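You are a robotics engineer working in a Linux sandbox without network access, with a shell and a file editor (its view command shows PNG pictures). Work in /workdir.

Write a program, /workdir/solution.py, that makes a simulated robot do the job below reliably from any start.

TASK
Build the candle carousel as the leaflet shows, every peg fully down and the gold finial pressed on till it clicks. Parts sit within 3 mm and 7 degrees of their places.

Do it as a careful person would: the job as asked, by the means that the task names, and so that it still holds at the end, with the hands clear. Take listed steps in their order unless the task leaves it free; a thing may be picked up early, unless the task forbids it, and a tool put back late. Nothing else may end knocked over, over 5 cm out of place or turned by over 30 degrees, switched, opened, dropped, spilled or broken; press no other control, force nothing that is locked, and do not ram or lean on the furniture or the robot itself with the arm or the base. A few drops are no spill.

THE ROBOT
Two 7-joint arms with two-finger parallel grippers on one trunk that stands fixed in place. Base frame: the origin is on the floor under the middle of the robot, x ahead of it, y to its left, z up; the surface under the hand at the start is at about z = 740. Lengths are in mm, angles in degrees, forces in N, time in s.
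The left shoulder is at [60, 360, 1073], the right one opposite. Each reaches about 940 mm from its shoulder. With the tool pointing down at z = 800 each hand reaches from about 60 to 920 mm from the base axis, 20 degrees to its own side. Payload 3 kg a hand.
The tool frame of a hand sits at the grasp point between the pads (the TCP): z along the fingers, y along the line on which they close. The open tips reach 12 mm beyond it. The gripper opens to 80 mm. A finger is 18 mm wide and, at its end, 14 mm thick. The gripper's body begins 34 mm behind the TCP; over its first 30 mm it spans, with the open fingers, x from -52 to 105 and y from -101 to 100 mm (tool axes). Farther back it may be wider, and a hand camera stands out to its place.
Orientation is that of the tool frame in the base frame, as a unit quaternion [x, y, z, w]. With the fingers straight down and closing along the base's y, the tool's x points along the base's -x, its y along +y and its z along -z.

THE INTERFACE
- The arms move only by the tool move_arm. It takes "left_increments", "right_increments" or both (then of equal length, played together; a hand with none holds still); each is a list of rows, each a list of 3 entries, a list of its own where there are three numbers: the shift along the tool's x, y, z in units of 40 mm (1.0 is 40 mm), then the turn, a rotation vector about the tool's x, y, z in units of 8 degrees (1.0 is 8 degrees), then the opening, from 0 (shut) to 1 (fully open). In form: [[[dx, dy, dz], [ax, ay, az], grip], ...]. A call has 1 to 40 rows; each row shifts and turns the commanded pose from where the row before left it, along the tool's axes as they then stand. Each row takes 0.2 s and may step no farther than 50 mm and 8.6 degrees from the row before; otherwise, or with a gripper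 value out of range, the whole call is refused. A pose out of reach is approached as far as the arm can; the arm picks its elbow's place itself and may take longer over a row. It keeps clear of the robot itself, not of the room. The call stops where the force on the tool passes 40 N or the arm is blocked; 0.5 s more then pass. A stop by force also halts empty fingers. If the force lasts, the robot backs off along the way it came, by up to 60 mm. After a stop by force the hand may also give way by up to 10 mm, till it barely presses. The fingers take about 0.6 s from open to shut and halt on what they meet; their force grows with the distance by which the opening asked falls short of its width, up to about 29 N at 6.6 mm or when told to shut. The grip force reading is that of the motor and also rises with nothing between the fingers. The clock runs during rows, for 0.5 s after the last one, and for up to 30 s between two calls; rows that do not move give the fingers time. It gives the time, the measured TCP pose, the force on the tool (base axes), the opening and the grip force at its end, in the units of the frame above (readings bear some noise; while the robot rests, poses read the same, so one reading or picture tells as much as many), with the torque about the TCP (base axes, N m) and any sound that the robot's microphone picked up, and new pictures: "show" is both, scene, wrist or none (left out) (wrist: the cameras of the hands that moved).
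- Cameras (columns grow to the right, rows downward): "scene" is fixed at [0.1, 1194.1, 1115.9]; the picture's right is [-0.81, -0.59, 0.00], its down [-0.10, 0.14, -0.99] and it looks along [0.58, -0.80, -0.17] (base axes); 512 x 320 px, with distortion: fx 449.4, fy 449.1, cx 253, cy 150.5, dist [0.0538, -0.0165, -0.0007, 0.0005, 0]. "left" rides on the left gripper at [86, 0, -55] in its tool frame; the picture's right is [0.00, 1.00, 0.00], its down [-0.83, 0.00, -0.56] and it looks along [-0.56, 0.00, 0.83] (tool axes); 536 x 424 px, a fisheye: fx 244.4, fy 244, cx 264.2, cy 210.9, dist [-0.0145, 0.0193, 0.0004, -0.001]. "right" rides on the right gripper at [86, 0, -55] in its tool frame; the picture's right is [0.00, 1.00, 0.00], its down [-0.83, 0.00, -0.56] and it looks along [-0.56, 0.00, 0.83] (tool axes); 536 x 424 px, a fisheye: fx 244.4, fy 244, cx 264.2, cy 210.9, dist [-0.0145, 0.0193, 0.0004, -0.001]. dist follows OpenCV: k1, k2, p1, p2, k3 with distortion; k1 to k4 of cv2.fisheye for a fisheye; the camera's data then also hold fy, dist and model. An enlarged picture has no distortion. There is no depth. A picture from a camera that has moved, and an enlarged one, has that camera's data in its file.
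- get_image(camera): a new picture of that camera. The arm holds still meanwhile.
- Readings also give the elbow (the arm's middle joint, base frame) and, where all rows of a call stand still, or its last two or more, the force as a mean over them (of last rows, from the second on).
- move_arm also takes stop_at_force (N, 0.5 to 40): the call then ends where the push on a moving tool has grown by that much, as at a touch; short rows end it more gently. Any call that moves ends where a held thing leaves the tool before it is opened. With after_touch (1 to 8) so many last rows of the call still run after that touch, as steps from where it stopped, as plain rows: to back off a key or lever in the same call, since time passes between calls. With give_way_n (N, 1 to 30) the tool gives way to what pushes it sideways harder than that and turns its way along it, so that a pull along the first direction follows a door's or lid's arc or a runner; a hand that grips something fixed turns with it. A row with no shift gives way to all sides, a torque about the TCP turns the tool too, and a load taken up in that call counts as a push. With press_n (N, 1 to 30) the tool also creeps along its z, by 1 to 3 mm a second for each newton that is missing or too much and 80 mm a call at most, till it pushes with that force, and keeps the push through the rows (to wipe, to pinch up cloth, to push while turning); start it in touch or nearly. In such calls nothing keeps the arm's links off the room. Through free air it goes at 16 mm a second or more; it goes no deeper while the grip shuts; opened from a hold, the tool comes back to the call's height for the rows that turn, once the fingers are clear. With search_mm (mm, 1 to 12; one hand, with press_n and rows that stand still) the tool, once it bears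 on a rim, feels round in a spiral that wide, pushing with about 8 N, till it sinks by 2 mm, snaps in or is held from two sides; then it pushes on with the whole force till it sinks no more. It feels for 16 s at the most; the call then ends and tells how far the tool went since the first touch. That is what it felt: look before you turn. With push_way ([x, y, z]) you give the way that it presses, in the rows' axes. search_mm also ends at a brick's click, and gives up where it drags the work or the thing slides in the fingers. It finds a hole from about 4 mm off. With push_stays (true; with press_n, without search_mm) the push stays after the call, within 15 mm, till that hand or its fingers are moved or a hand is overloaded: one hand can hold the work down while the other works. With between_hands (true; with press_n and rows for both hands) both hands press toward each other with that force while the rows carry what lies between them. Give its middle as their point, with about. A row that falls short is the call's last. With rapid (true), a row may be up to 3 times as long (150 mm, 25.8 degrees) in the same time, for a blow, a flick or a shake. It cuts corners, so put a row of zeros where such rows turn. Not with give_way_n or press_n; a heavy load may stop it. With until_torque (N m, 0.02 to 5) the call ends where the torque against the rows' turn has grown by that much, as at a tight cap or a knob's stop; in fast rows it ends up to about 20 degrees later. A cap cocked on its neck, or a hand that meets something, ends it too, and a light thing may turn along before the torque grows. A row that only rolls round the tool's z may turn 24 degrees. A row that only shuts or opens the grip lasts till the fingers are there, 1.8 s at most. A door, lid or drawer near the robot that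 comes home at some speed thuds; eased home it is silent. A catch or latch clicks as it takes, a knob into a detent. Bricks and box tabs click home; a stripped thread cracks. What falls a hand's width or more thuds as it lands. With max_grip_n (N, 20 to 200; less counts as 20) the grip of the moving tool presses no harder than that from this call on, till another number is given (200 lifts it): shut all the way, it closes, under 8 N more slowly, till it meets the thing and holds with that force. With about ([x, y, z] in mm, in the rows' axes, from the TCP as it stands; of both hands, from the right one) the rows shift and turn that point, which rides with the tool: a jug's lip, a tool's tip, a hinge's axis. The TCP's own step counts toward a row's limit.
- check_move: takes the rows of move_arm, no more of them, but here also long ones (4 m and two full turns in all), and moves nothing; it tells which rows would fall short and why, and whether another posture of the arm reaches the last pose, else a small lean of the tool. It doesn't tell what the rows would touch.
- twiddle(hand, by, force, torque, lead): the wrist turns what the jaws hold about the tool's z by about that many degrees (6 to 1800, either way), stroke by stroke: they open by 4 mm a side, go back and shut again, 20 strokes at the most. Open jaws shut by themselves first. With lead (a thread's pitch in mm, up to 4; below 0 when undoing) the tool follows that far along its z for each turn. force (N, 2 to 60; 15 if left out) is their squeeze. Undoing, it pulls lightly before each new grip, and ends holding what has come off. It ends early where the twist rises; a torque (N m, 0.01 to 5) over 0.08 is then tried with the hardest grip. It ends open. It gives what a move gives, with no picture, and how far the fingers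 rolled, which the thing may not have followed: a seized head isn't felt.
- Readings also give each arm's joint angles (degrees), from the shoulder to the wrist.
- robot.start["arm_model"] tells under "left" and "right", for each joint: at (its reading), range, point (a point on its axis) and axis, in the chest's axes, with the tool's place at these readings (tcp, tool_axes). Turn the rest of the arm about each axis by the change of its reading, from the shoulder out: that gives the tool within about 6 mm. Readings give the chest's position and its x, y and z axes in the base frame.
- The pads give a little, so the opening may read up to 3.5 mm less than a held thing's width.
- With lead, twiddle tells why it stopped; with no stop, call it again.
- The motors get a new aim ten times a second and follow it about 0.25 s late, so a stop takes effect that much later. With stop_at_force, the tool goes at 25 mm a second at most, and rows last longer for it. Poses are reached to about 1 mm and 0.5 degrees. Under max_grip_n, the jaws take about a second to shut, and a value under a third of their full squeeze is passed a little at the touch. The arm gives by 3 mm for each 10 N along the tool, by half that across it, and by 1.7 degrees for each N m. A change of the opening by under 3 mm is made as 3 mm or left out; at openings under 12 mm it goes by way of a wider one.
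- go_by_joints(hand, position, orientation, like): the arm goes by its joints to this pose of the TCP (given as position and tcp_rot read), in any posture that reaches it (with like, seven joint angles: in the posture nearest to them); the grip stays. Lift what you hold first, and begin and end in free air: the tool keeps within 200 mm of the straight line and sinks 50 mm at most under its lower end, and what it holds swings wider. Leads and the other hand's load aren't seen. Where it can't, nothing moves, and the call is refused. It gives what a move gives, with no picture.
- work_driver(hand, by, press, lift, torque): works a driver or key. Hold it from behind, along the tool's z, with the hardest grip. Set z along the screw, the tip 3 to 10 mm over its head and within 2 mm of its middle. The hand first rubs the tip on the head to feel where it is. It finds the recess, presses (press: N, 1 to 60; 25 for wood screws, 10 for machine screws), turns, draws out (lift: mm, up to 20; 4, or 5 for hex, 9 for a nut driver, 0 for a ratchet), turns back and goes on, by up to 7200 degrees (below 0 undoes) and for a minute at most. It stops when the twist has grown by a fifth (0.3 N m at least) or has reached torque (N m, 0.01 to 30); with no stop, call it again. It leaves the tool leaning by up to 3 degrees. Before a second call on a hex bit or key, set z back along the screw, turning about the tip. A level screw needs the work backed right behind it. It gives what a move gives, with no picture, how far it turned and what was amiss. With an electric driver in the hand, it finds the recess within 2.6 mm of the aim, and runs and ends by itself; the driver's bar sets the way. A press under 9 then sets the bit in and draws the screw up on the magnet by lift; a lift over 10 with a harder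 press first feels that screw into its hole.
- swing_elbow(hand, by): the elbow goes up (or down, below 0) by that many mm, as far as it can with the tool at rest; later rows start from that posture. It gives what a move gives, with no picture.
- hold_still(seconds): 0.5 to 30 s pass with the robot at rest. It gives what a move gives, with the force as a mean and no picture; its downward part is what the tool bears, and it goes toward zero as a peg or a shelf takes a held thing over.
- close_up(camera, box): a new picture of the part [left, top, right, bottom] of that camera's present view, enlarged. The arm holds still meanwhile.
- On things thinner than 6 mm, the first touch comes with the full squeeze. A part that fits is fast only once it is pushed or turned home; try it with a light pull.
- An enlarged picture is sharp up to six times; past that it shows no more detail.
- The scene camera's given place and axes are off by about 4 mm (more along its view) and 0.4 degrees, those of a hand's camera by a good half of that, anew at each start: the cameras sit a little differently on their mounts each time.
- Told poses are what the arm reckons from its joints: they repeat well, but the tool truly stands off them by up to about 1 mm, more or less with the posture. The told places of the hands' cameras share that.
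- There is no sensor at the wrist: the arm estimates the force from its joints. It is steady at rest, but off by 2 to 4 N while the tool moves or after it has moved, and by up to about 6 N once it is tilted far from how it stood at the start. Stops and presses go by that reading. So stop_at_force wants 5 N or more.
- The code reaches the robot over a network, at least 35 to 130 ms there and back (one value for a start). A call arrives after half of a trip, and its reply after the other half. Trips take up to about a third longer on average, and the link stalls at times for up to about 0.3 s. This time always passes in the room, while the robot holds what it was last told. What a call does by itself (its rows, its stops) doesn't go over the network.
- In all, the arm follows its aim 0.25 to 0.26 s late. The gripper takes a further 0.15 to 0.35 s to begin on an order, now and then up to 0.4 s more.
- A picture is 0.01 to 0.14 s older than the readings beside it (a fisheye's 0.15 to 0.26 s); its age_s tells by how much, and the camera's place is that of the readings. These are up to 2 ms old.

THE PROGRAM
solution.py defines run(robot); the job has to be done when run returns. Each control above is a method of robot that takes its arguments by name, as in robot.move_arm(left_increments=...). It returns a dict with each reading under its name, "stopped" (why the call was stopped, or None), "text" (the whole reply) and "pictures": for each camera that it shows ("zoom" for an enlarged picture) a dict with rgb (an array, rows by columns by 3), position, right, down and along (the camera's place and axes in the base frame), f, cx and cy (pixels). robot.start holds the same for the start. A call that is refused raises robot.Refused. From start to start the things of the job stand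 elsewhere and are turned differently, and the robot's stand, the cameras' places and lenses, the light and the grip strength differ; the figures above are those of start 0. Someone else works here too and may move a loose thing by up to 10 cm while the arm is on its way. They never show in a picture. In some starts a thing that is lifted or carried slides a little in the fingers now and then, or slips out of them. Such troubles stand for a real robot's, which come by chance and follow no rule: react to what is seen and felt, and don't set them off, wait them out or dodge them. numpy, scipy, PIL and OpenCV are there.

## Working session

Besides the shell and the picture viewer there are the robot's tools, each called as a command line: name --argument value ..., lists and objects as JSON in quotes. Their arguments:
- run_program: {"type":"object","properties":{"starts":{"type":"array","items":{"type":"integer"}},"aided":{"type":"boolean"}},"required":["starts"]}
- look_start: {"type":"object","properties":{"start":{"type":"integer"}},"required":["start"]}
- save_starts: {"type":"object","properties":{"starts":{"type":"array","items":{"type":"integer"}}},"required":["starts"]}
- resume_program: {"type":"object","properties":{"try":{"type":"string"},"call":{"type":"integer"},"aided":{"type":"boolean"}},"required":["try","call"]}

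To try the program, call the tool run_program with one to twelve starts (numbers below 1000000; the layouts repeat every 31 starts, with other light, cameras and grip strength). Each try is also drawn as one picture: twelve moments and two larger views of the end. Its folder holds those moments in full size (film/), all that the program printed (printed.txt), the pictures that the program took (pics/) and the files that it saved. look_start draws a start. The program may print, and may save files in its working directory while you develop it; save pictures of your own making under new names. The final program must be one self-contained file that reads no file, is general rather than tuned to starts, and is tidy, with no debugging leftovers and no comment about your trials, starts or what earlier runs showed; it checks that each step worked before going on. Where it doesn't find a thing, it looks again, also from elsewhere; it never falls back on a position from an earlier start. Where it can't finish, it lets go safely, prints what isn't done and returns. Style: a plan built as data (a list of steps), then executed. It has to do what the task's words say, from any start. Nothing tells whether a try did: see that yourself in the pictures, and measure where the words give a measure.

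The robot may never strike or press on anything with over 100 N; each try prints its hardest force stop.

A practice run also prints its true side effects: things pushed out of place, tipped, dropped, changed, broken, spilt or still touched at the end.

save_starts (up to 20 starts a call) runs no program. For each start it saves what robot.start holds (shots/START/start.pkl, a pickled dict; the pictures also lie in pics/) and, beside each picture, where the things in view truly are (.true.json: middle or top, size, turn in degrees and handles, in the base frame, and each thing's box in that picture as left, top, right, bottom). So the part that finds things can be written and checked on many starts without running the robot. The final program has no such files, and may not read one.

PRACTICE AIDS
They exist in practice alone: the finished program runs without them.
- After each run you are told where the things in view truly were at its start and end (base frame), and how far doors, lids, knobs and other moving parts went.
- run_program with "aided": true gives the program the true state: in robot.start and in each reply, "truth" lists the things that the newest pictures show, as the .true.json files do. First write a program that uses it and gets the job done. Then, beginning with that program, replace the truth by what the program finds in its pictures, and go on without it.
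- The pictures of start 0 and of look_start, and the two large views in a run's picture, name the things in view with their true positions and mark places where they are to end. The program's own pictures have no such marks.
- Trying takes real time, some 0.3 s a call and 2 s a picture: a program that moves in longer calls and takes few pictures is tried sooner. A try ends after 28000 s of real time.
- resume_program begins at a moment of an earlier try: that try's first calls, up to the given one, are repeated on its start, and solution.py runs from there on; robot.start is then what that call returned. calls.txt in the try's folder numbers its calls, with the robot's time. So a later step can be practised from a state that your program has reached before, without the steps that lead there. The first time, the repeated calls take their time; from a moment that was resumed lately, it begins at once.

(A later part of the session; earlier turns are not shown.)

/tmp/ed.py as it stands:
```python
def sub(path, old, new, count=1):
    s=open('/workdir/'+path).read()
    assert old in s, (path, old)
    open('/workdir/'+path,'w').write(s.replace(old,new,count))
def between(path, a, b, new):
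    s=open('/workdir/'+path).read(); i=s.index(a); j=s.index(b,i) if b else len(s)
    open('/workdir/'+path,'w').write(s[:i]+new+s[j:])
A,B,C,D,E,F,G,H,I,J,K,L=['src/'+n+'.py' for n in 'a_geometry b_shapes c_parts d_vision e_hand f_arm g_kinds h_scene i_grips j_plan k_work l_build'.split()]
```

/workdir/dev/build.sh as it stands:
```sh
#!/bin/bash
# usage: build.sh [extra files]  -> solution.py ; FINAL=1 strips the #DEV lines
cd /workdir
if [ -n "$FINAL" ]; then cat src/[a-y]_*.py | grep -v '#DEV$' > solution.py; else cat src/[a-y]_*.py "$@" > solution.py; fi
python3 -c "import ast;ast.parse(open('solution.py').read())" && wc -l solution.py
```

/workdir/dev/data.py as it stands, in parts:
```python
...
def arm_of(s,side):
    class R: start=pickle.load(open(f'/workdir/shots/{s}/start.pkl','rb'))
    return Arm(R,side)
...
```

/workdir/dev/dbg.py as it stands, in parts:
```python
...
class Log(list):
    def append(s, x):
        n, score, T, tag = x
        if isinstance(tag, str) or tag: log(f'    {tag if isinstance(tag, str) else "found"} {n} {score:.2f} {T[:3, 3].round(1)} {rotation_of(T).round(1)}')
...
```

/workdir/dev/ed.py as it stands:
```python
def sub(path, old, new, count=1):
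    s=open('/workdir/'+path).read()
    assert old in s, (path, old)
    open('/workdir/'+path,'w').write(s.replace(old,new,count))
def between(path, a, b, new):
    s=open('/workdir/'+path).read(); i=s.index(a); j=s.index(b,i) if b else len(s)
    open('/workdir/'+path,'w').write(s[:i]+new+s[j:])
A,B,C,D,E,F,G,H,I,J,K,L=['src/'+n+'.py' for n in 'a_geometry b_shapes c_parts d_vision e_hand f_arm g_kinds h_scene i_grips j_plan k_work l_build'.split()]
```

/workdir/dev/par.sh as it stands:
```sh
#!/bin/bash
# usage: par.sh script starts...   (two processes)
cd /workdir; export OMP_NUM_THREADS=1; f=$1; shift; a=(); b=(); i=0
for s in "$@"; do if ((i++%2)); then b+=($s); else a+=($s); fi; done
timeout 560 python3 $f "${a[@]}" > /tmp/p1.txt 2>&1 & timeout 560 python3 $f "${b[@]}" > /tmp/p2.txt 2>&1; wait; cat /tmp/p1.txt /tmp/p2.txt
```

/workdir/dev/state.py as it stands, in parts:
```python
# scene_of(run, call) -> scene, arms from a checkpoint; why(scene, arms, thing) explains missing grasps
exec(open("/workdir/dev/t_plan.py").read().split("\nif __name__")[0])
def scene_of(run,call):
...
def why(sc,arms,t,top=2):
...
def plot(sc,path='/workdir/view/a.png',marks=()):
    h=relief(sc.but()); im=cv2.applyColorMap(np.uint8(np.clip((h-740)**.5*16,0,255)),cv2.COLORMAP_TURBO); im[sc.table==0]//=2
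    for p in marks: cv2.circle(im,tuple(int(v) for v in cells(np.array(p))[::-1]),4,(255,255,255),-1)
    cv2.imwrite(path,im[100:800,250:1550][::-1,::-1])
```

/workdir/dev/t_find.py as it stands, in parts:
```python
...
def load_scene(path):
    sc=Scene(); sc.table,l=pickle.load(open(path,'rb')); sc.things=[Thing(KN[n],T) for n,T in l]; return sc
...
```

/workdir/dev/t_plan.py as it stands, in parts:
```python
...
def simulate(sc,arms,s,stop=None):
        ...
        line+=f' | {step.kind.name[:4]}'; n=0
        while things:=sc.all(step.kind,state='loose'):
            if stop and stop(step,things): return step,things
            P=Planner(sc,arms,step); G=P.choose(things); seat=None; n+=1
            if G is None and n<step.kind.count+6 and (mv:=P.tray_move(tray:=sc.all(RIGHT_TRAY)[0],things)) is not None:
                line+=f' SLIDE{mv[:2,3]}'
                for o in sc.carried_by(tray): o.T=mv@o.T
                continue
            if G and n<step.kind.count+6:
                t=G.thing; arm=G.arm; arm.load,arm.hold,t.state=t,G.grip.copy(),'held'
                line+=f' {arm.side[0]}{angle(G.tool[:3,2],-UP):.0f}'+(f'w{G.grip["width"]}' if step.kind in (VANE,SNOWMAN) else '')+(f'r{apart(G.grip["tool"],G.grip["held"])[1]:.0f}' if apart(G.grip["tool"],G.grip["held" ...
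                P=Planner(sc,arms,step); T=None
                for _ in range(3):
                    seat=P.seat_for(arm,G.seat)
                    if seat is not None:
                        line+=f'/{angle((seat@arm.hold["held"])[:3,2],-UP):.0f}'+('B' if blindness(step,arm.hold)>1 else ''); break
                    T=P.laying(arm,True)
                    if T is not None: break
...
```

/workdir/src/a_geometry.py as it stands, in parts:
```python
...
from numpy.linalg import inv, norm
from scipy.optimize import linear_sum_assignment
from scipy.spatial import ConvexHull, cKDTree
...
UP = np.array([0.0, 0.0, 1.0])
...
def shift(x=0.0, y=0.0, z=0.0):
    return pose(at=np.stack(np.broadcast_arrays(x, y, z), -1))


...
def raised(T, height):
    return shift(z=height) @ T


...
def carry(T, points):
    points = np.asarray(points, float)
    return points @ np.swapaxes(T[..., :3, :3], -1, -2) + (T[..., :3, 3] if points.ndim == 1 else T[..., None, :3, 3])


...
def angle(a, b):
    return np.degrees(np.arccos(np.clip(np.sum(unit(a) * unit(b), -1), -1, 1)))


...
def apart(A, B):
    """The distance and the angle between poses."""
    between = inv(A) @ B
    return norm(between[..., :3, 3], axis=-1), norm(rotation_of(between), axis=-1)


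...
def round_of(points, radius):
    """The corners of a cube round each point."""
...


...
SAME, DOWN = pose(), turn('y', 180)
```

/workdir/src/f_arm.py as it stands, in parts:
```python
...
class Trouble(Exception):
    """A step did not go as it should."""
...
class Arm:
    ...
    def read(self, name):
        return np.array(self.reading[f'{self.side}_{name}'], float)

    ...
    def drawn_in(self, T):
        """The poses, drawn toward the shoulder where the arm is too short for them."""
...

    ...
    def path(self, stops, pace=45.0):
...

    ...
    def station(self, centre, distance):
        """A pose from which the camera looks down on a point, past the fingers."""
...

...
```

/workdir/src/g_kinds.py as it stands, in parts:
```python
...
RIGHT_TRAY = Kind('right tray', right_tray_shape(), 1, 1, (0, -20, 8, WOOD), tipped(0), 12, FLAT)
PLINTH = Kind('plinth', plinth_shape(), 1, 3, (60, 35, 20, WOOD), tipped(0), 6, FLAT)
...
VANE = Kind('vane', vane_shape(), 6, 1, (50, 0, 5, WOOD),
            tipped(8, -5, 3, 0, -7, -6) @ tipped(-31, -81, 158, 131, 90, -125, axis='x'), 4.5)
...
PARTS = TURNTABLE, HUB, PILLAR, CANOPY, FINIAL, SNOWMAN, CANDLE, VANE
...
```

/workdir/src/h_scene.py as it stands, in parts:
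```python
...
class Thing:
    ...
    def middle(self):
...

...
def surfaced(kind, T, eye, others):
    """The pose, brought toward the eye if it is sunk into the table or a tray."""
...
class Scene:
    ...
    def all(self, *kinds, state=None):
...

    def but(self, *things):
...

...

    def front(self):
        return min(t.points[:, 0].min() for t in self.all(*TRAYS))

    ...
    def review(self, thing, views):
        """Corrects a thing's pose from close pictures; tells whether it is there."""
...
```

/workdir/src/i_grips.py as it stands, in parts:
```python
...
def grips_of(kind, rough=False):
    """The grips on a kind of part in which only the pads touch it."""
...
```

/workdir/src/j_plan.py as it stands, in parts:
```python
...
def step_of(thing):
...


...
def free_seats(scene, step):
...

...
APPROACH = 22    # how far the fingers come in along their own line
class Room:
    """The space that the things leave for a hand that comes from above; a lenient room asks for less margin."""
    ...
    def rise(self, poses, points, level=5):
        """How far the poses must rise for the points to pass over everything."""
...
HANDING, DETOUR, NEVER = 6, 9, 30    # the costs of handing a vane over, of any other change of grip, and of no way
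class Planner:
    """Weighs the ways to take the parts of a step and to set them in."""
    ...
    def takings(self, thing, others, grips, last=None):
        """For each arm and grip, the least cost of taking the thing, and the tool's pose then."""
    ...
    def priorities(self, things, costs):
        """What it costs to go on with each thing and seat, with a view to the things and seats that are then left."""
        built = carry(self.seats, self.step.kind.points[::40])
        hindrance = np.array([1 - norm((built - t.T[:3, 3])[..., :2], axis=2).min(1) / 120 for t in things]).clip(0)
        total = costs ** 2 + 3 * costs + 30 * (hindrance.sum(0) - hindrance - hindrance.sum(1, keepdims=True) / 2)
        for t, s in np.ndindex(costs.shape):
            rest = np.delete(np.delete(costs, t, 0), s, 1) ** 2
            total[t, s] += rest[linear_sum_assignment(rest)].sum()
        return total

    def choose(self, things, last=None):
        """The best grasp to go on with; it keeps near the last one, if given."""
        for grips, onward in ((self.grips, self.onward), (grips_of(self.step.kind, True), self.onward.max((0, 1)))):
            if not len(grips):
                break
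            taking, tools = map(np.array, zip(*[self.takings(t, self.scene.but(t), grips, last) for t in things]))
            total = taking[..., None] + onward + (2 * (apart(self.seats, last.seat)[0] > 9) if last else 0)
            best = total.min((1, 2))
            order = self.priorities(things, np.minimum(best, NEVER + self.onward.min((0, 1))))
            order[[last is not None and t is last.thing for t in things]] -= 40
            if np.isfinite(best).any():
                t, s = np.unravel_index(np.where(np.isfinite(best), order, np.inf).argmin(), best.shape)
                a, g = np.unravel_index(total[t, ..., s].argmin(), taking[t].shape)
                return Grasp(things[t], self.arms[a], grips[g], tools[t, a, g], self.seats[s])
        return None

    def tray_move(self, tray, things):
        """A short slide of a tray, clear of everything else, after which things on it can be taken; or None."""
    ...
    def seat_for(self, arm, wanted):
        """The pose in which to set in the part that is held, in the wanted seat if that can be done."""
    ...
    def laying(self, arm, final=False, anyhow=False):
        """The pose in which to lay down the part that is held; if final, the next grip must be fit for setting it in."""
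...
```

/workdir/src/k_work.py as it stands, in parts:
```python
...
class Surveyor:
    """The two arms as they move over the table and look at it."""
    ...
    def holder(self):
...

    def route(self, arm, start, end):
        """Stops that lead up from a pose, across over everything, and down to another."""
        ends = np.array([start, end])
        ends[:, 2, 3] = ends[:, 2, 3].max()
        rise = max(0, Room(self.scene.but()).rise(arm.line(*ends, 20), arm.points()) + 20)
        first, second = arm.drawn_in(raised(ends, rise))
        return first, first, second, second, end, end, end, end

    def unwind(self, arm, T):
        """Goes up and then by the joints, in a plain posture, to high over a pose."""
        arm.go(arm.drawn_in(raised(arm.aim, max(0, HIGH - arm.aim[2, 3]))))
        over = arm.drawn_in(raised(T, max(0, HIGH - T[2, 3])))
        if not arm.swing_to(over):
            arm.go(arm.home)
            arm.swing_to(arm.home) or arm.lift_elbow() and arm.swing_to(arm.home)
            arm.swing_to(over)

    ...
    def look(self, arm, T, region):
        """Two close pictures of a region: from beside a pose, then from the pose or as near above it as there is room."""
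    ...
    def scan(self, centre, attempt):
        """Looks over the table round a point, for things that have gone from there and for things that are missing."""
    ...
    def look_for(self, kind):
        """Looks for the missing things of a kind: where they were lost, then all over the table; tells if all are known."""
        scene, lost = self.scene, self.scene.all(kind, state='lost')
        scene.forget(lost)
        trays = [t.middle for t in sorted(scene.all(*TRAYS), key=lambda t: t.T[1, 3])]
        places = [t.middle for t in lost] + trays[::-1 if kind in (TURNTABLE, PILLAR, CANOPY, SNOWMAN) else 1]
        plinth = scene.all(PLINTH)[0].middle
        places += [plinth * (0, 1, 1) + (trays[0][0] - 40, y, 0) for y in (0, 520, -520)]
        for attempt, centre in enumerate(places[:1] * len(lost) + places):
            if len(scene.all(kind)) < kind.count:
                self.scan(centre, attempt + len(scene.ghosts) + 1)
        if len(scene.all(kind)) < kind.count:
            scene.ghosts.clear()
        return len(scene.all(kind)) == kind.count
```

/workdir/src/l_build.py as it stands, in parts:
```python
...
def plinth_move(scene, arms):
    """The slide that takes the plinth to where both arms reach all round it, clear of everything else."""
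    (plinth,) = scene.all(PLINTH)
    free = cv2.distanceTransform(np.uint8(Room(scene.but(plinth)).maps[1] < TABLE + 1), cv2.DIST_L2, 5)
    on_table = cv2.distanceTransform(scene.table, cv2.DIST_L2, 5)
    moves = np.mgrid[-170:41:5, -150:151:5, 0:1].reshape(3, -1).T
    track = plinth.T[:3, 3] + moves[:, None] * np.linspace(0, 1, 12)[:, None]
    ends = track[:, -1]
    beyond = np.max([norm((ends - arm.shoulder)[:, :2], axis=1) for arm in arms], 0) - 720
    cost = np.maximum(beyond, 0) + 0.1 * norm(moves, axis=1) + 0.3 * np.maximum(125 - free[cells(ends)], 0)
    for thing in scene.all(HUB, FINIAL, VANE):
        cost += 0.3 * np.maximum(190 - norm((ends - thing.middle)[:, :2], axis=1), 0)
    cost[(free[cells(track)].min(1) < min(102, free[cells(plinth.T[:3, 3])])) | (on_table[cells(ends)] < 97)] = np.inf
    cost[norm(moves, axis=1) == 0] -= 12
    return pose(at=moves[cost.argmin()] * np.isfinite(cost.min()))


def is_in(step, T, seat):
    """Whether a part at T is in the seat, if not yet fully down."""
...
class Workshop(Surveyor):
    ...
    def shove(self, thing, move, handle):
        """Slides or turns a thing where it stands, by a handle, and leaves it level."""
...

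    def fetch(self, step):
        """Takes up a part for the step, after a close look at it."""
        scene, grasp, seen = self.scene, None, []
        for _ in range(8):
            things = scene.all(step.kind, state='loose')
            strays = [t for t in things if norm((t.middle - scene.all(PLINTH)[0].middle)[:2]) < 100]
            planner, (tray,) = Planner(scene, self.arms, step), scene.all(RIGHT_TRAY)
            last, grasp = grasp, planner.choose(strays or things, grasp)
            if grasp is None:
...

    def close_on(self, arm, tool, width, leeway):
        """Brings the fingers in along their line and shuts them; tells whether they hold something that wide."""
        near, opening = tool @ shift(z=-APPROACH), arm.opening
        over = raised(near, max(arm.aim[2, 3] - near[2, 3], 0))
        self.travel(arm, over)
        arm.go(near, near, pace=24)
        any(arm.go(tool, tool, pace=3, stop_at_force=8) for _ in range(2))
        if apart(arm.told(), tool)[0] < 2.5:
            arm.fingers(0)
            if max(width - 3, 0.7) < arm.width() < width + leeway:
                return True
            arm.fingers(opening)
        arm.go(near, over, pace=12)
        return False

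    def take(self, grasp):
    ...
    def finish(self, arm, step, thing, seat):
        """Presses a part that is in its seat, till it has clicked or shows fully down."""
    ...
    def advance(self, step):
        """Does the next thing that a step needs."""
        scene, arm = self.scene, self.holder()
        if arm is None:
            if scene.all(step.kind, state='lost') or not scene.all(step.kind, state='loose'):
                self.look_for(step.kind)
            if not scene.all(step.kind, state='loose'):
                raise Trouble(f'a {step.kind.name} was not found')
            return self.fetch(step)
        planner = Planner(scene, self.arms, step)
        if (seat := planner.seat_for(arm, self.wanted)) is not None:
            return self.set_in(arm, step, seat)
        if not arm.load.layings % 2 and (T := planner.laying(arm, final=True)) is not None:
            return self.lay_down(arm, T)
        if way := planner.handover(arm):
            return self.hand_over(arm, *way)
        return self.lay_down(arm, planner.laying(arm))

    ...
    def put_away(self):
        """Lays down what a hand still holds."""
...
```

```bash
cd /workdir; cat > /tmp/e2.py <<'EOF'
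exec(open('/workdir/dev/ed.py').read())
sub(L,'''        cost += 0.3 * np.maximum(190 - norm((ends - thing.middle)[:, :2], axis=1), 0)
''','''        cost += 0.3 * np.maximum(150 + 35 * (not thing.racked) - cKDTree(thing.points[:, :2]).query(ends[:, :2])[0], 0)
''')
between(K,'    def route(self','    def unwind(','''    def route(self, arm, start, end):
        """Stops that lead up from a pose, across over everything, and down to another; a part is carried low."""
        line, room, points = np.concatenate([[start], arm.line(start, end, 20)]), Room(self.scene.but()), arm.points()
        levels = line[:, 2, 3] + [room.rise(T, points) + 20 for T in line]
        levels[[0, -1]] = np.maximum(levels, line[:, 2, 3])[[0, -1]]
        if arm.load:
            levels = maximum_filter1d(levels, 5)
            line[:, 2, 3] = np.minimum(np.maximum.accumulate(levels), np.maximum.accumulate(levels[::-1])[::-1])
        else:
            line = line[[0, -1]]
            line[:, 2, 3] = levels.max()
        line = arm.drawn_in(line)
        return line[0], *line, line[-1], end, end, end, end

''')
sub(A,'from scipy.optimize','from scipy.ndimage import maximum_filter1d\nfrom scipy.optimize')
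sub(K,'self.scan(centre, attempt + len(scene.ghosts) + 1)','self.scan(centre, attempt + self.troubles + 1)')
sub(L,'''            if not scene.all(step.kind, state='loose'):
                raise Trouble(f'a {step.kind.name} was not found')
            return self.fetch(step)
''','''            if not (things := scene.all(step.kind, state='loose')):
                self.troubles += 3    # a search of the whole table is not worth many more tries
                raise Trouble(f'a {step.kind.name} was not found')
            things = [t for t in things if norm((t.middle - scene.all(PLINTH)[0].middle)[:2]) < 100] or things
            if not self.fetch(step, things) and not any(self.fetch(step_of(t), [t]) for t in scene.beside(things)):
                raise Trouble(f'there is no way to take a {step.kind.name}')
            return None
        if arm.load.kind is not step.kind:
            return self.put_away()
''')
between(L,'    def fetch(self','    def close_on(','''    def fetch(self, step, things):
        """Takes up one of the things after a close look, or slides their tray to that end; tells if there was a way."""
        scene, grasp, seen = self.scene, None, []
        for _ in range(8):
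            planner, (tray,) = Planner(scene, self.arms, step), scene.all(RIGHT_TRAY)
            last, grasp = grasp, planner.choose(things, grasp)
            if grasp is None:
                if (move := planner.tray_move(tray, things)) is not None:
                    self.places.setdefault(tray, tray.T)
                    self.shove(tray, move, tray)
                    return True
                thing = next((t for t in things if seen.count(t) < 2), None)
                if thing is None:
                    break
                arm = self.arms[int(thing.middle[1] < 0)]
                arm.opening, hover = 80, arm.station(thing.middle, 190)
            else:
                arm, thing, self.wanted = grasp.arm, grasp.thing, grasp.seat
                same = last and last.thing is thing and last.arm is arm and apart(last.tool, grasp.tool)[1] < 35
                if same or seen.count(thing) > 1:
                    self.take(grasp)
                    return True
                arm.opening, hover = grasp.grip['opening'] + 10, raised(grasp.tool @ shift(z=-APPROACH), 25)
                arm.trying = grasp.tool
            seen.append(thing)
            if not scene.review(thing, self.look(arm, hover, round_of(thing.points[::20], 10))):
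                thing.state = 'lost'
                scene.ghosts.append(thing)
                raise Trouble(f'a {step.kind.name} is not where it was')
            for seat in free_seats(scene, step):
                if is_in(step, thing.T, seat):
                    self.finish(arm, step, thing, seat)
                    return True
        return False

''')
sub(H,'''    def front(self):
''','''    def beside(self, things):
        """The other loose parts that may be in the way of a hand at the things, the nearest first."""
        tree = cKDTree(np.vstack([t.points[:, :2] for t in things]))
        gaps = {t: tree.query(t.points[:, :2])[0].min() for t in self.all(*PARTS, state='loose') if t not in things}
        return sorted((t for t in gaps if gaps[t] < 80), key=gaps.get)

    def front(self):
''')
sub('dev/t_plan.py','''            if G and n<step.kind.count+6:
''','''            if G is None and n<step.kind.count+6:
                for o in sc.beside(things):
                    Q=Planner(sc,arms,step_of(o)); H=Q.choose([o])
                    if H:
                        arm=H.arm; arm.load,arm.hold,o.state=o,H.grip.copy(),'held'; Q=Planner(sc,arms,step_of(o)); T=Q.laying(arm); T=Q.laying(arm,anyhow=True) if T is None else T
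                        arm.load=None; line+=f' CLEAR {o.kind.name}{T[:2,3].round()}t{angle(T[:3,2],UP):.0f}'; o.T,o.state=surfaced(o.kind,raised(T,-12),T[:3,3]+1000*UP,sc.but()),'loose'; break
                else: H=None
                if H: continue
            if G and n<step.kind.count+6:
''')
EOF
python3 /tmp/e2.py; cat dev/lib.py; dev/build.sh dev/dbg.py; time dev/par.sh dev/t_plan.py 6 21 0 1 2 4 10 11 23 27 29 13 2>&1 | cut -c1-700
```

```text
import glob,pickle,json,sys,time
for _f in sorted(glob.glob('/workdir/src/[a-y]_*.py')):
    exec(compile(open(_f).read(),_f,'exec'))
def draw(view,items,solids=None,scale=1.0,im=None):
    if im is None: im=cv2.resize(np.ascontiguousarray(view.picture['rgb'][...,::-1]),None,fx=scale,fy=scale,interpolation=cv2.INTER_CUBIC)
    for shape,T in items:
        rows=shape.outline(carry(inv(T),view.eye)); P=carry(T,rows[:,:3])
        S=place_planes(T,shape.solids)
        if solids is not None: S=np.concatenate([S,solids])
        for u in view.project(P[view.visible(P,S)]):
            q=((u+.5)*scale-.5).round().astype(int); im[q[1],q[0]]=(0,255,0); im[min(q[1]+1,im.shape[0]-1),q[0]]=(255,0,255)
    return im
def grid(ims,cols,path='/workdir/view/a.png',flip=True,labels=None):
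    H=max(i.shape[0] for i in ims);W=max(i.shape[1] for i in ims)
    M=np.zeros(((len(ims)+cols-1)//cols*H,cols*W,3),np.uint8)
    for k,i in enumerate(ims):
        i=np.ascontiguousarray(i[::-1,::-1] if flip else i)
        if labels: cv2.putText(i,str(labels[k]),(3,14),0,.45,(0,255,255),1)
        M[k//cols*H:k//cols*H+i.shape[0],k%cols*W:k%cols*W+i.shape[1]]=i
    cv2.imwrite(path,M)
np.set_printoptions(precision=2,suppress=True,linewidth=150)
2296 solution.py
6 [616.  95.] h7: | turn l15/15B | snow l45w19/45 l30w19/30 r30w19/30 | pill l15/15 l15/15 l15/15 | cand r15/15 l14/15 r15/15 | cano l0/0 | hub r0/0 | fini r7/90 | vane l4w9/8 r18w9/15 r18w9/15 r29w9r16^/15 l18w9r22^/0 NONE[ 565. -119.  753.]t73 32s
0 [654.  48.] h117: | turn l31/30B | snow l31w19/30 r29w19/30 l45w19/45 | pill l0/0 l15/15 l0/0 | cand r15/15 r0/0 l30/30 | cano l0/0 | hub r15/15 | fini r4/90 | vane r18w9/15 l5w9/8 l3w9/0 r18w9/15 r17w9r8^/0 SLIDE[-30.   0.] r25w9/22 32s
2 [641. 124.] h31: | turn l29/45B | snow l30w19/30 l29w19/30 l3w23>L[717. 227.] l19w19/75B | pill l0/0 l1/0 l0/0 | cand r0/0 l15/15 l15/15 | cano l1/0 | hub r15/15 | fini r38/45 | vane l18w9/15 l18w9/15 l9w9r16^/0 r18w9/15 r36w2r10^~>H9/8 SLIDE[-60.   0.] r18w9/15 31s
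10 [631.  19.] h108: | turn l5/15B | snow r31w19/30 l30w19/30 l44w19/45 | pill l14/15 l15/15 l15/15 | cand r15/15 r1/0 r16/15 | cano l1/0 | hub r0/0 | fini r8/90 | vane r18w9/15 l5w9/8 r18w9/15 l3w9/0 r13w2r28^~>H9/15 r17w10r45^~>L[ 708. -247.] r12w9r22^/0 31s
23 [675. -12.] h110: | turn l15/15B | snow l45w19/45 r43w19/45 r29w19/30 | pill l0/0 l15/15 l15/15 | cand r15/15 r0/0 r0/0 | cano l0/0 | hub r16/30 | fini r10/90 | vane r25w9/22 r18w9/15 r18w9/15 r10w9r16^/15 r19w10r15^~!>L[ 747. -374.] r29w2r10^~>H9/15 SLIDE[-30.   0.] r25w9/22 32s
29 [635.  99.] h13: | turn l15/15B | snow l29w19/30 l47w19/45 l48w19/45 | pill l0/0 l1/0 l15/15 | cand r15/15 r0/0 l15/15 | cano l1/0 | hub r10/15 | fini r8/75B | vane l25w9/22 l3w9/0 l5w9/8 r11w9/8 r25w9/22 SLIDE[-60.   0.] r11w9/8 28s
21 [689.  -0.] h39: | turn l30/30B | snow l30w19/30 l1w19!!>L[790. 470.] l30w19/30 CLEAR pillar[790. 470.]t0 l13w23r15~>H19/30B | pill l0/0 l1/0 l1/0 | cand r0/0 r0/0 r0/0 | cano l1/0 | hub r30/30B | fini r21r15~>L[ 704. -496.] r39/45 | vane r18w9/15 r20w9r16^/0 r29w9r22^/15 r34w2r28^~!>L[ 735. -450.] r8w2^~>H9/15 SLIDE[-90.   0.] r18w9/15 r5w9/8 46s
1 [683.  -0.] h11: | turn l15/15B | snow l48w19/45 l31w19/30 r24w19/75B | pill l0/0 l15/15 l15/15 | cand r16/15 r1/0 r0/0 | cano l0/0 | hub r0/0 | fini r21/60B | vane r12w9/8 r19w9/15 r12w9/8 r26w9/22 l17w10r49^~>L[638. 513.] l17w9r16^/0 SLIDE[-30.   0.] r11w9/8 29s
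4 [634.  75.] h8: | turn l30/30B | snow r30w19/30 l0w23>L[597. 507.] l49w19/45 l30w60~>H19/75B | pill l0/0 l0/0 l15/15 | cand r15/15 r0/0 l30/30 | cano l0/0 | hub r15/15 | fini r17/45 | vane l4w9/8 r18w9/15 r12w9/8 r12w9/8 l36w10r45^~>L[ 604. -239.] r12w9r22^/0 SLIDE[-30.   0.] r26w9/22 33s
11 [682.  -1.] h11: | turn l15/15B | snow l30w19/30 l30w19/30 l18w12r15~>L[683. 243.] r19w19/75B | pill l0/0 l15/15 l15/15 | cand r16/15 r1/0 r15/15 | cano l0/0 | hub r15/15 | fini r7/90 | vane r19w9/15 r26w9/22 r19w9/15 r7w9r8^/0 r12w9/8 r5w10r8^!>L[ 737. -384.] r29w2r10^~>H9/15 27s
27 [625.  85.] h21: | turn l15/15B | snow l30w19/30 r30w19/30 l29w12r15~>H23>L[ 577. -427.] r49w19/45 | pill l15/15 l15/15 l15/15 | cand r15/15 l30/30 r0/0 | cano l0/0 | hub r0/0 | fini r21/60B | vane l15w9r16^/0 r12w9/8 r19w9/15 l4w9/8 r39w2r20^~!>L[ 707. -237.] r8w2^~>H9/15 r17w10r45^~>L[ 514. -289.] l12w9r22^/0 38s
13 [661. -36.] h2: | turn l15/15B | snow l30w19/30 r30w19/30 l45w19/45B | pill l1/0 l14/15 l15/15 | cand r10/15 r12/15 r15/15 | cano l2/0 | hub r14/0 | fini r37/45 | vane r10w9/8 r12w9/8 r14w9^/8 r32w9r8^/15 r24w9/22B r18w9r8^/15 28s
real	3m22.935s
user	5m1.409s
sys	0m37.734s
```

```bash
cd /workdir; cat > /tmp/t.py <<'EOF'
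exec(open('/workdir/dev/state.py').read())
s=6
sc=load_scene(f'/tmp/scene{s}.pkl'); arms=[arm_of(s,k) for k in ('left','right')]
step,things=simulate(sc,arms,s,stop=lambda st,th: st.kind is VANE and len(th)==6)
t=min(things,key=lambda t:norm(t.middle[:2]-(565,-119)))
why(sc,arms,t,8)
P=Planner(sc,arms,step); c,tools=P.takings(t,sc.but(t),P.grips); print(np.sort(c.ravel())[:5])
plot(sc)
EOF
timeout 300 python3 /tmp/t.py
```

```text
vane [ 565.25 -119.34  753.43] low 739.5 z [-0.96  0.03  0.29] x [ 0.03  1.   -0.01]
 fine 439 closed,open,body,approach,arm [43  9 22 39] 423 fingers&body 2 all 2
     [ 6.93  3.86  9.92 18.77] 0.0 [ 86.   -12.79   0.03] [-0.32 -0.   -0.95] 2 [ -9. -25.  12.] [594. -78. 745.]
     [ 4.09  1.02  7.08 17.63] 0.0 [86.   -9.79  0.13] [-0.32 -0.   -0.95] 2 [ -9. -25.  12.] [593. -78. 742.]
     [ 5.31  1.02 -5.18 14.45] 0.0 [ 86.   -12.72  -0.67] [-0.45  0.   -0.89] 2 [  18. -101.  -34.] [ 679. -107.  749.]
     [ 2.64 -1.65 -7.86 11.77] 0.0 [86.   -9.76 -0.15] [-0.45  0.   -0.89] 2 [  18. -101.  -34.] [ 678. -107.  746.]
     [-14.8  -14.85  15.15   7.1 ] 0.8 [20.   -7.69  7.21] [-0.02 -0.01 -1.  ] 10 [ -9. -26.  12.] [ 590. -144.  750.]
     [-14.8  -14.85  15.15   7.1 ] 0.0 [20.   -7.69  7.21] [-0.02 -0.01 -1.  ] 10 [ 9. 26. 12.] [ 590. -144.  750.]
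     [-16.02 -16.    12.13   6.58] 0.1 [19.48 -7.62  7.19] [-0.01  0.25 -0.97] 10 [ -9. -15.  12.] [ 548. -158.  748.]
     [-16.02 -16.    12.13   6.58] 1.0 [19.48 -7.62  7.19] [-0.01  0.25 -0.97] 10 [ 9. 15. 12.] [ 548. -158.  748.]
 rough 1595 closed,open,body,approach,arm [  0   0 227 266] 1469 fingers&body 0 all 0
     [ -6.68  -9.52 -11.55   9.87] 0.8 [ 1.   -7.42 12.42] [ 0.47 -0.02 -0.88] 10 [ 20. -78. -34.] [ 473. -148.  756.]
     [ -6.68  -9.52 -11.55   9.87] 1.4 [ 1.   -7.42 12.42] [ 0.47 -0.02 -0.88] 10 [-20.  78. -34.] [ 473. -148.  756.]
     [-11.66 -11.55  -7.76  -2.9 ] 0.8 [ 9.   -7.42 12.42] [ 0.47 -0.02 -0.88] 10 [  9. -16.   2.] [ 544. -160.  753.]
     [-11.66 -11.55  -7.76  -2.9 ] 0.9 [ 9.   -7.42 12.42] [ 0.47 -0.02 -0.88] 10 [-9. 16.  2.] [ 544. -160.  753.]
     [-12.47 -12.49  18.25   9.5 ] 0.0 [ 17.   -10.14   7.72] [-0.03 -0.01 -1.  ] 10 [ 9. 20. 12.] [ 585. -154.  752.]
     [-12.47 -12.49  18.25   9.5 ] 0.7 [ 17.   -10.14   7.72] [-0.03 -0.01 -1.  ] 10 [ -9. -20.  12.] [ 585. -154.  752.]
     [-12.56 -12.72  16.42   9.27] 0.7 [ 17.   -10.14   7.72] [-0.03 -0.01 -1.  ] 10 [ -9. -24.  12.] [ 588. -147.  752.]
     [-12.56 -12.72  16.42   9.27] 0.0 [ 17.   -10.14   7.72] [-0.03 -0.01 -1.  ] 10 [ 9. 24. 12.] [ 588. -147.  752.]
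[3.74 3.77  inf  inf  inf]
```

View /workdir/view/a.png

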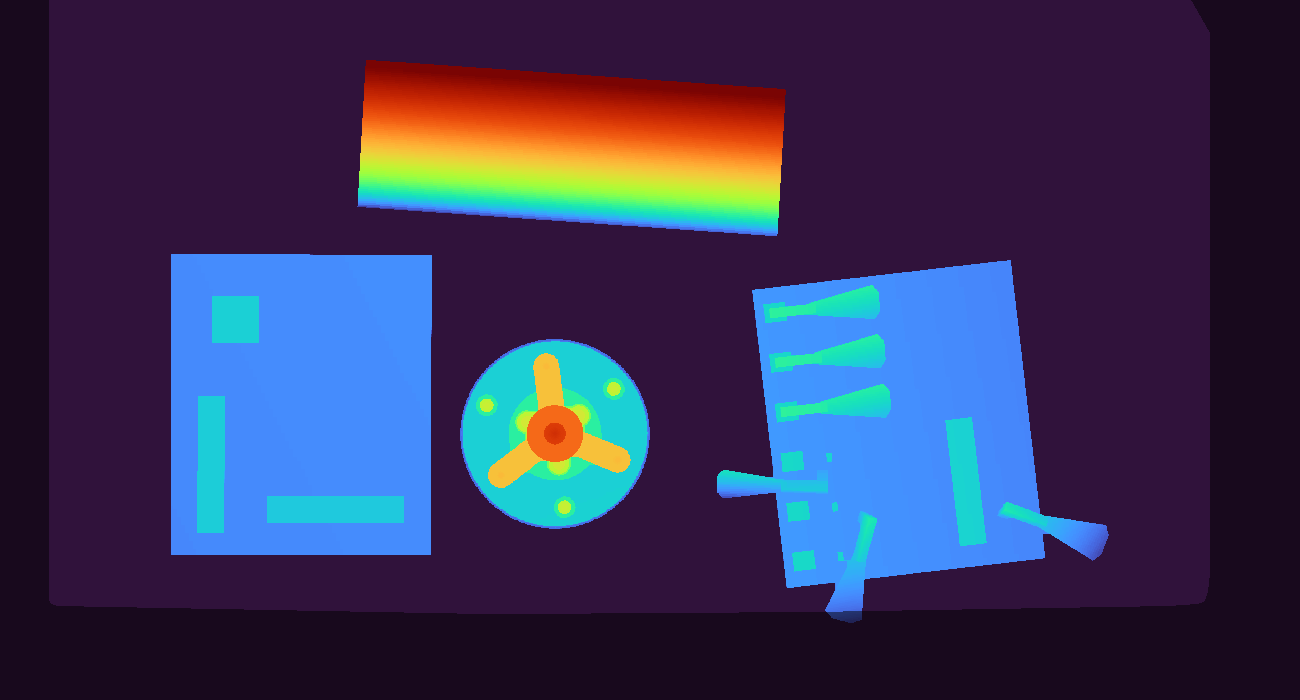

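```bash
cd /workdir; cat > /tmp/e3.py <<'EOF'
exec(open('/workdir/dev/ed.py').read())
sub(J,'''        built = carry(self.seats, self.step.kind.points[::40])
        hindrance = np.array([1 - norm((built - t.T[:3, 3])[..., :2], axis=2).min(1) / 120 for t in things]).clip(0)
''','''        built = carry(self.seats, self.step.kind.points[::40])[..., :2]
        hindrance = np.array([1 - cKDTree(t.points[:, :2]).query(built)[0].min(1) / 120 for t in things]).clip(0)
''')
sub(J,'''    def choose(self, things, last=None):
        """The best grasp to go on with; it keeps near the last one, if given."""
        for grips, onward in ((self.grips, self.onward), (grips_of(self.step.kind, True), self.onward.max((0, 1)))):
''','''    def choose(self, things, last=None, aside=False):
        """The best grasp to go on with, or to lay a thing aside with; it keeps near the last one, if given."""
        endwise = aside * (self.step.kind.fold == 0) * (angle(self.grips['held'][:, None, :3, 2], -UP) < 40)
        for grips, onward in ((self.grips, self.onward + DETOUR * endwise),
                              (grips_of(self.step.kind, True), self.onward.max((0, 1)))):
''')
sub(L,'''    def fetch(self, step, things):''','''    def fetch(self, step, things, aside=False):''')
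sub(L,'planner.choose(things, grasp)','planner.choose(things, grasp, aside)')
sub(L,'self.fetch(step_of(t), [t])','self.fetch(step_of(t), [t], True)')
sub('dev/t_plan.py','Q.choose([o])','Q.choose([o],None,True)')
EOF
python3 /tmp/e3.py;  time dev/par.sh dev/t_plan.py 6 21 1 2 4 10 27 23 2>&1 | cut -c1-700
```

```text
6 [616.  95.] h7: | turn l15/15B | snow l45w19/45 l30w19/30 r30w19/30 | pill l15/15 l15/15 l15/15 | cand r15/15 l14/15 r15/15 | cano l0/0 | hub r0/0 | fini r7/90 | vane l4w9/8 r18w9/15 r18w9/15 r16w9r16^/0 r19w2r28^~>H9/15 l18w9r22^/0 33s
1 [683.  -0.] h11: | turn l15/15B | snow l48w19/45 l31w19/30 r24w19/75B | pill l0/0 l15/15 l15/15 | cand r16/15 r1/0 r0/0 | cano l0/0 | hub r0/0 | fini r21/60B | vane r12w9/8 r19w9/15 r12w9/8 r26w9/22 l17w10r49^~>L[638. 513.] l17w9r16^/0 SLIDE[-30.   0.] r11w9/8 24s
4 [634.  75.] h8: | turn l30/30B | snow r30w19/30 l0w23>L[597. 507.] l49w19/45 l30w60~>H19/75B | pill l0/0 l0/0 l15/15 | cand r15/15 r0/0 l30/30 | cano l0/0 | hub r15/15 | fini r17/45 | vane l4w9/8 r18w9/15 r12w9/8 r12w9/8 l36w10r45^~>L[ 604. -239.] r12w9r22^/0 SLIDE[-30.   0.] r26w9/22 27s
27 [625.  85.] h21: | turn l15/15B | snow l30w19/30 r30w19/30 l29w12r15~>H23>L[ 577. -427.] r49w19/45 | pill l15/15 l15/15 l15/15 | cand r15/15 l30/30 r0/0 | cano l0/0 | hub r0/0 | fini r21/60B | vane l15w9r16^/0 r12w9/8 r19w9/15 l4w9/8 r39w2r20^~!>L[ 707. -237.] r8w2^~>H9/15 r17w10r45^~>L[ 514. -289.] l12w9r22^/0 30s
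21 [689.  -0.] h39: | turn l30/30B | snow l30w19/30 l1w19!!>L[790. 470.] l30w19/30 CLEAR pillar[827. 433.]t90 l13w23r15~>H19/30B | pill l1/0 l1/0 l0/90 | cand r0/0 r0/0 r0/0 | cano l1/0 | hub r30/30B | fini r21r15~>L[ 704. -496.] r39/45 | vane r18w9/15 r20w9r16^/0 r29w9r22^/15 r34w2r28^~!>L[ 735. -450.] r8w2^~>H9/15 SLIDE[-90.   0.] r18w9/15 r5w9/8 39s
2 [641. 124.] h31: | turn l29/45B | snow l30w19/30 l29w19/30 l3w23>L[717. 227.] l19w19/75B | pill l0/0 l1/0 l0/0 | cand r0/0 l15/15 l15/15 | cano l1/0 | hub r15/15 | fini r38/45 | vane l18w9/15 l5w9/8 l9w9r16^/0 r18w9/15 r36w2r10^~>H9/8 SLIDE[-60.   0.] r5w9/8B 25s
10 [631.  19.] h108: | turn l5/15B | snow r31w19/30 l30w19/30 l44w19/45 | pill l14/15 l15/15 l15/15 | cand r15/15 r1/0 r16/15 | cano l1/0 | hub r0/0 | fini r8/90 | vane r18w9/15 l5w9/8 r18w9/15 l5w9/8 r13w2r28^~>H9/15 r17w10r45^~>L[ 708. -247.] r17w9r16^/0B 24s
23 [675. -12.] h110: | turn l15/15B | snow l45w19/45 r43w19/45 r29w19/30 | pill l0/0 l15/15 l15/15 | cand r15/15 r0/0 r0/0 | cano l0/0 | hub r16/30 | fini r10/90 | vane r25w9/22 r18w9/15 r18w9/15 r10w9r16^/15 r19w10r15^~!>L[ 747. -374.] r29w2r10^~>H9/15 SLIDE[-30.   0.] r25w9/22 24s
real	1m55.326s
user	3m13.880s
sys	0m24.007s
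```

```bash
cd /workdir; cat > /tmp/t.py <<'EOF'
exec(open('/workdir/dev/state.py').read())
for run,cp in (('024_start33',118),('024_start54',497)):
    sc,arms=scene_of(run,cp); w=Surveyor.__new__(Surveyor); w.scene,w.arms=sc,arms
    arm=w.holder(); start=arm.load.T@arm.hold['held']; arm.reading=dict(arm.reading); arm.reading[arm.side+'_width']=arm.hold['width']
    st=step_of(arm.load); seat=Planner(sc,arms,st).seat_for(arm,SAME); end=raised(seat,st.depth+st.gap)@arm.hold['held']
    t0=time.time(); R=w.route(arm,start,end); print(time.time()-t0, start[:3,3], end[:3,3]); print(np.array([T[:3,3] for T in R]).T.round()); arm.aim=start; print(len(arm.path(R)))
    arm.load=None; print(np.array([T[:3,3] for T in w.route(arm,start,end)]).T.round())
EOF
timeout 300 python3 /tmp/t.py; dev/build.sh dev/dbg.py
```

```text
0.04970836639404297 [587.6 557.1 829.1] [670.03  97.04 836.04]
[[588. 588. 591. 594. 598. 601. 605. 608. 612. 615. 619. 622. 625. 629. 632. 636. 639. 643. 646. 649. 653. 656. 660. 663. 667. 670. 670. 670. 670.
  670. 670.]
 [557. 557. 538. 519. 500. 480. 461. 442. 423. 404. 385. 365. 346. 327. 308. 289. 270. 250. 231. 212. 193. 174. 155. 135. 116.  97.  97.  97.  97.
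   97.  97.]
 [887. 887. 887. 887. 887. 887. 887. 887. 887. 887. 887. 887. 887. 887. 887. 887. 887. 887. 887. 887. 887. 914. 941. 941. 941. 941. 941. 836. 836.
  836. 836.]]
34
[[588. 588. 670. 670. 670. 670. 670. 670.]
 [557. 557.  97.  97.  97.  97.  97.  97.]
 [914. 914. 914. 914. 836. 836. 836. 836.]]
0.055982112884521484 [ 656.4 -216.1  822.8] [650.12  15.14 938.69]
[[ 656.  656.  656.  656.  656.  656.  655.  655.  655.  655.  655.  654.  654.  654.  654.  654.  653.  653.  653.  653.  653.  652.  652.  652.
   652.  652.  651.  651.  651.  651.  651.  650.  650.  650.  650.  650.  650.  650.]
 [-216. -216. -209. -201. -194. -186. -179. -171. -164. -156. -149. -142. -134. -127. -119. -112. -104.  -97.  -89.  -82.  -74.  -67.  -59.  -52.
   -45.  -37.  -30.  -22.  -15.   -7.    0.    8.   15.   15.   15.   15.   15.   15.]
 [ 823.  823.  823.  823.  823.  823.  823.  823.  823.  863.  866.  896.  900.  900.  900.  900.  900.  928.  941.  949.  956.  959.  961.  961.
   966.  967.  971.  977.  982.  982.  982.  982.  982.  982.  939.  939.  939.  939.]]
38
[[ 656.  656.  650.  650.  650.  650.  650.  650.]
 [-216. -216.   15.   15.   15.   15.   15.   15.]
 [ 967.  967.  967.  967.  939.  939.  939.  939.]]
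2298 solution.py
```

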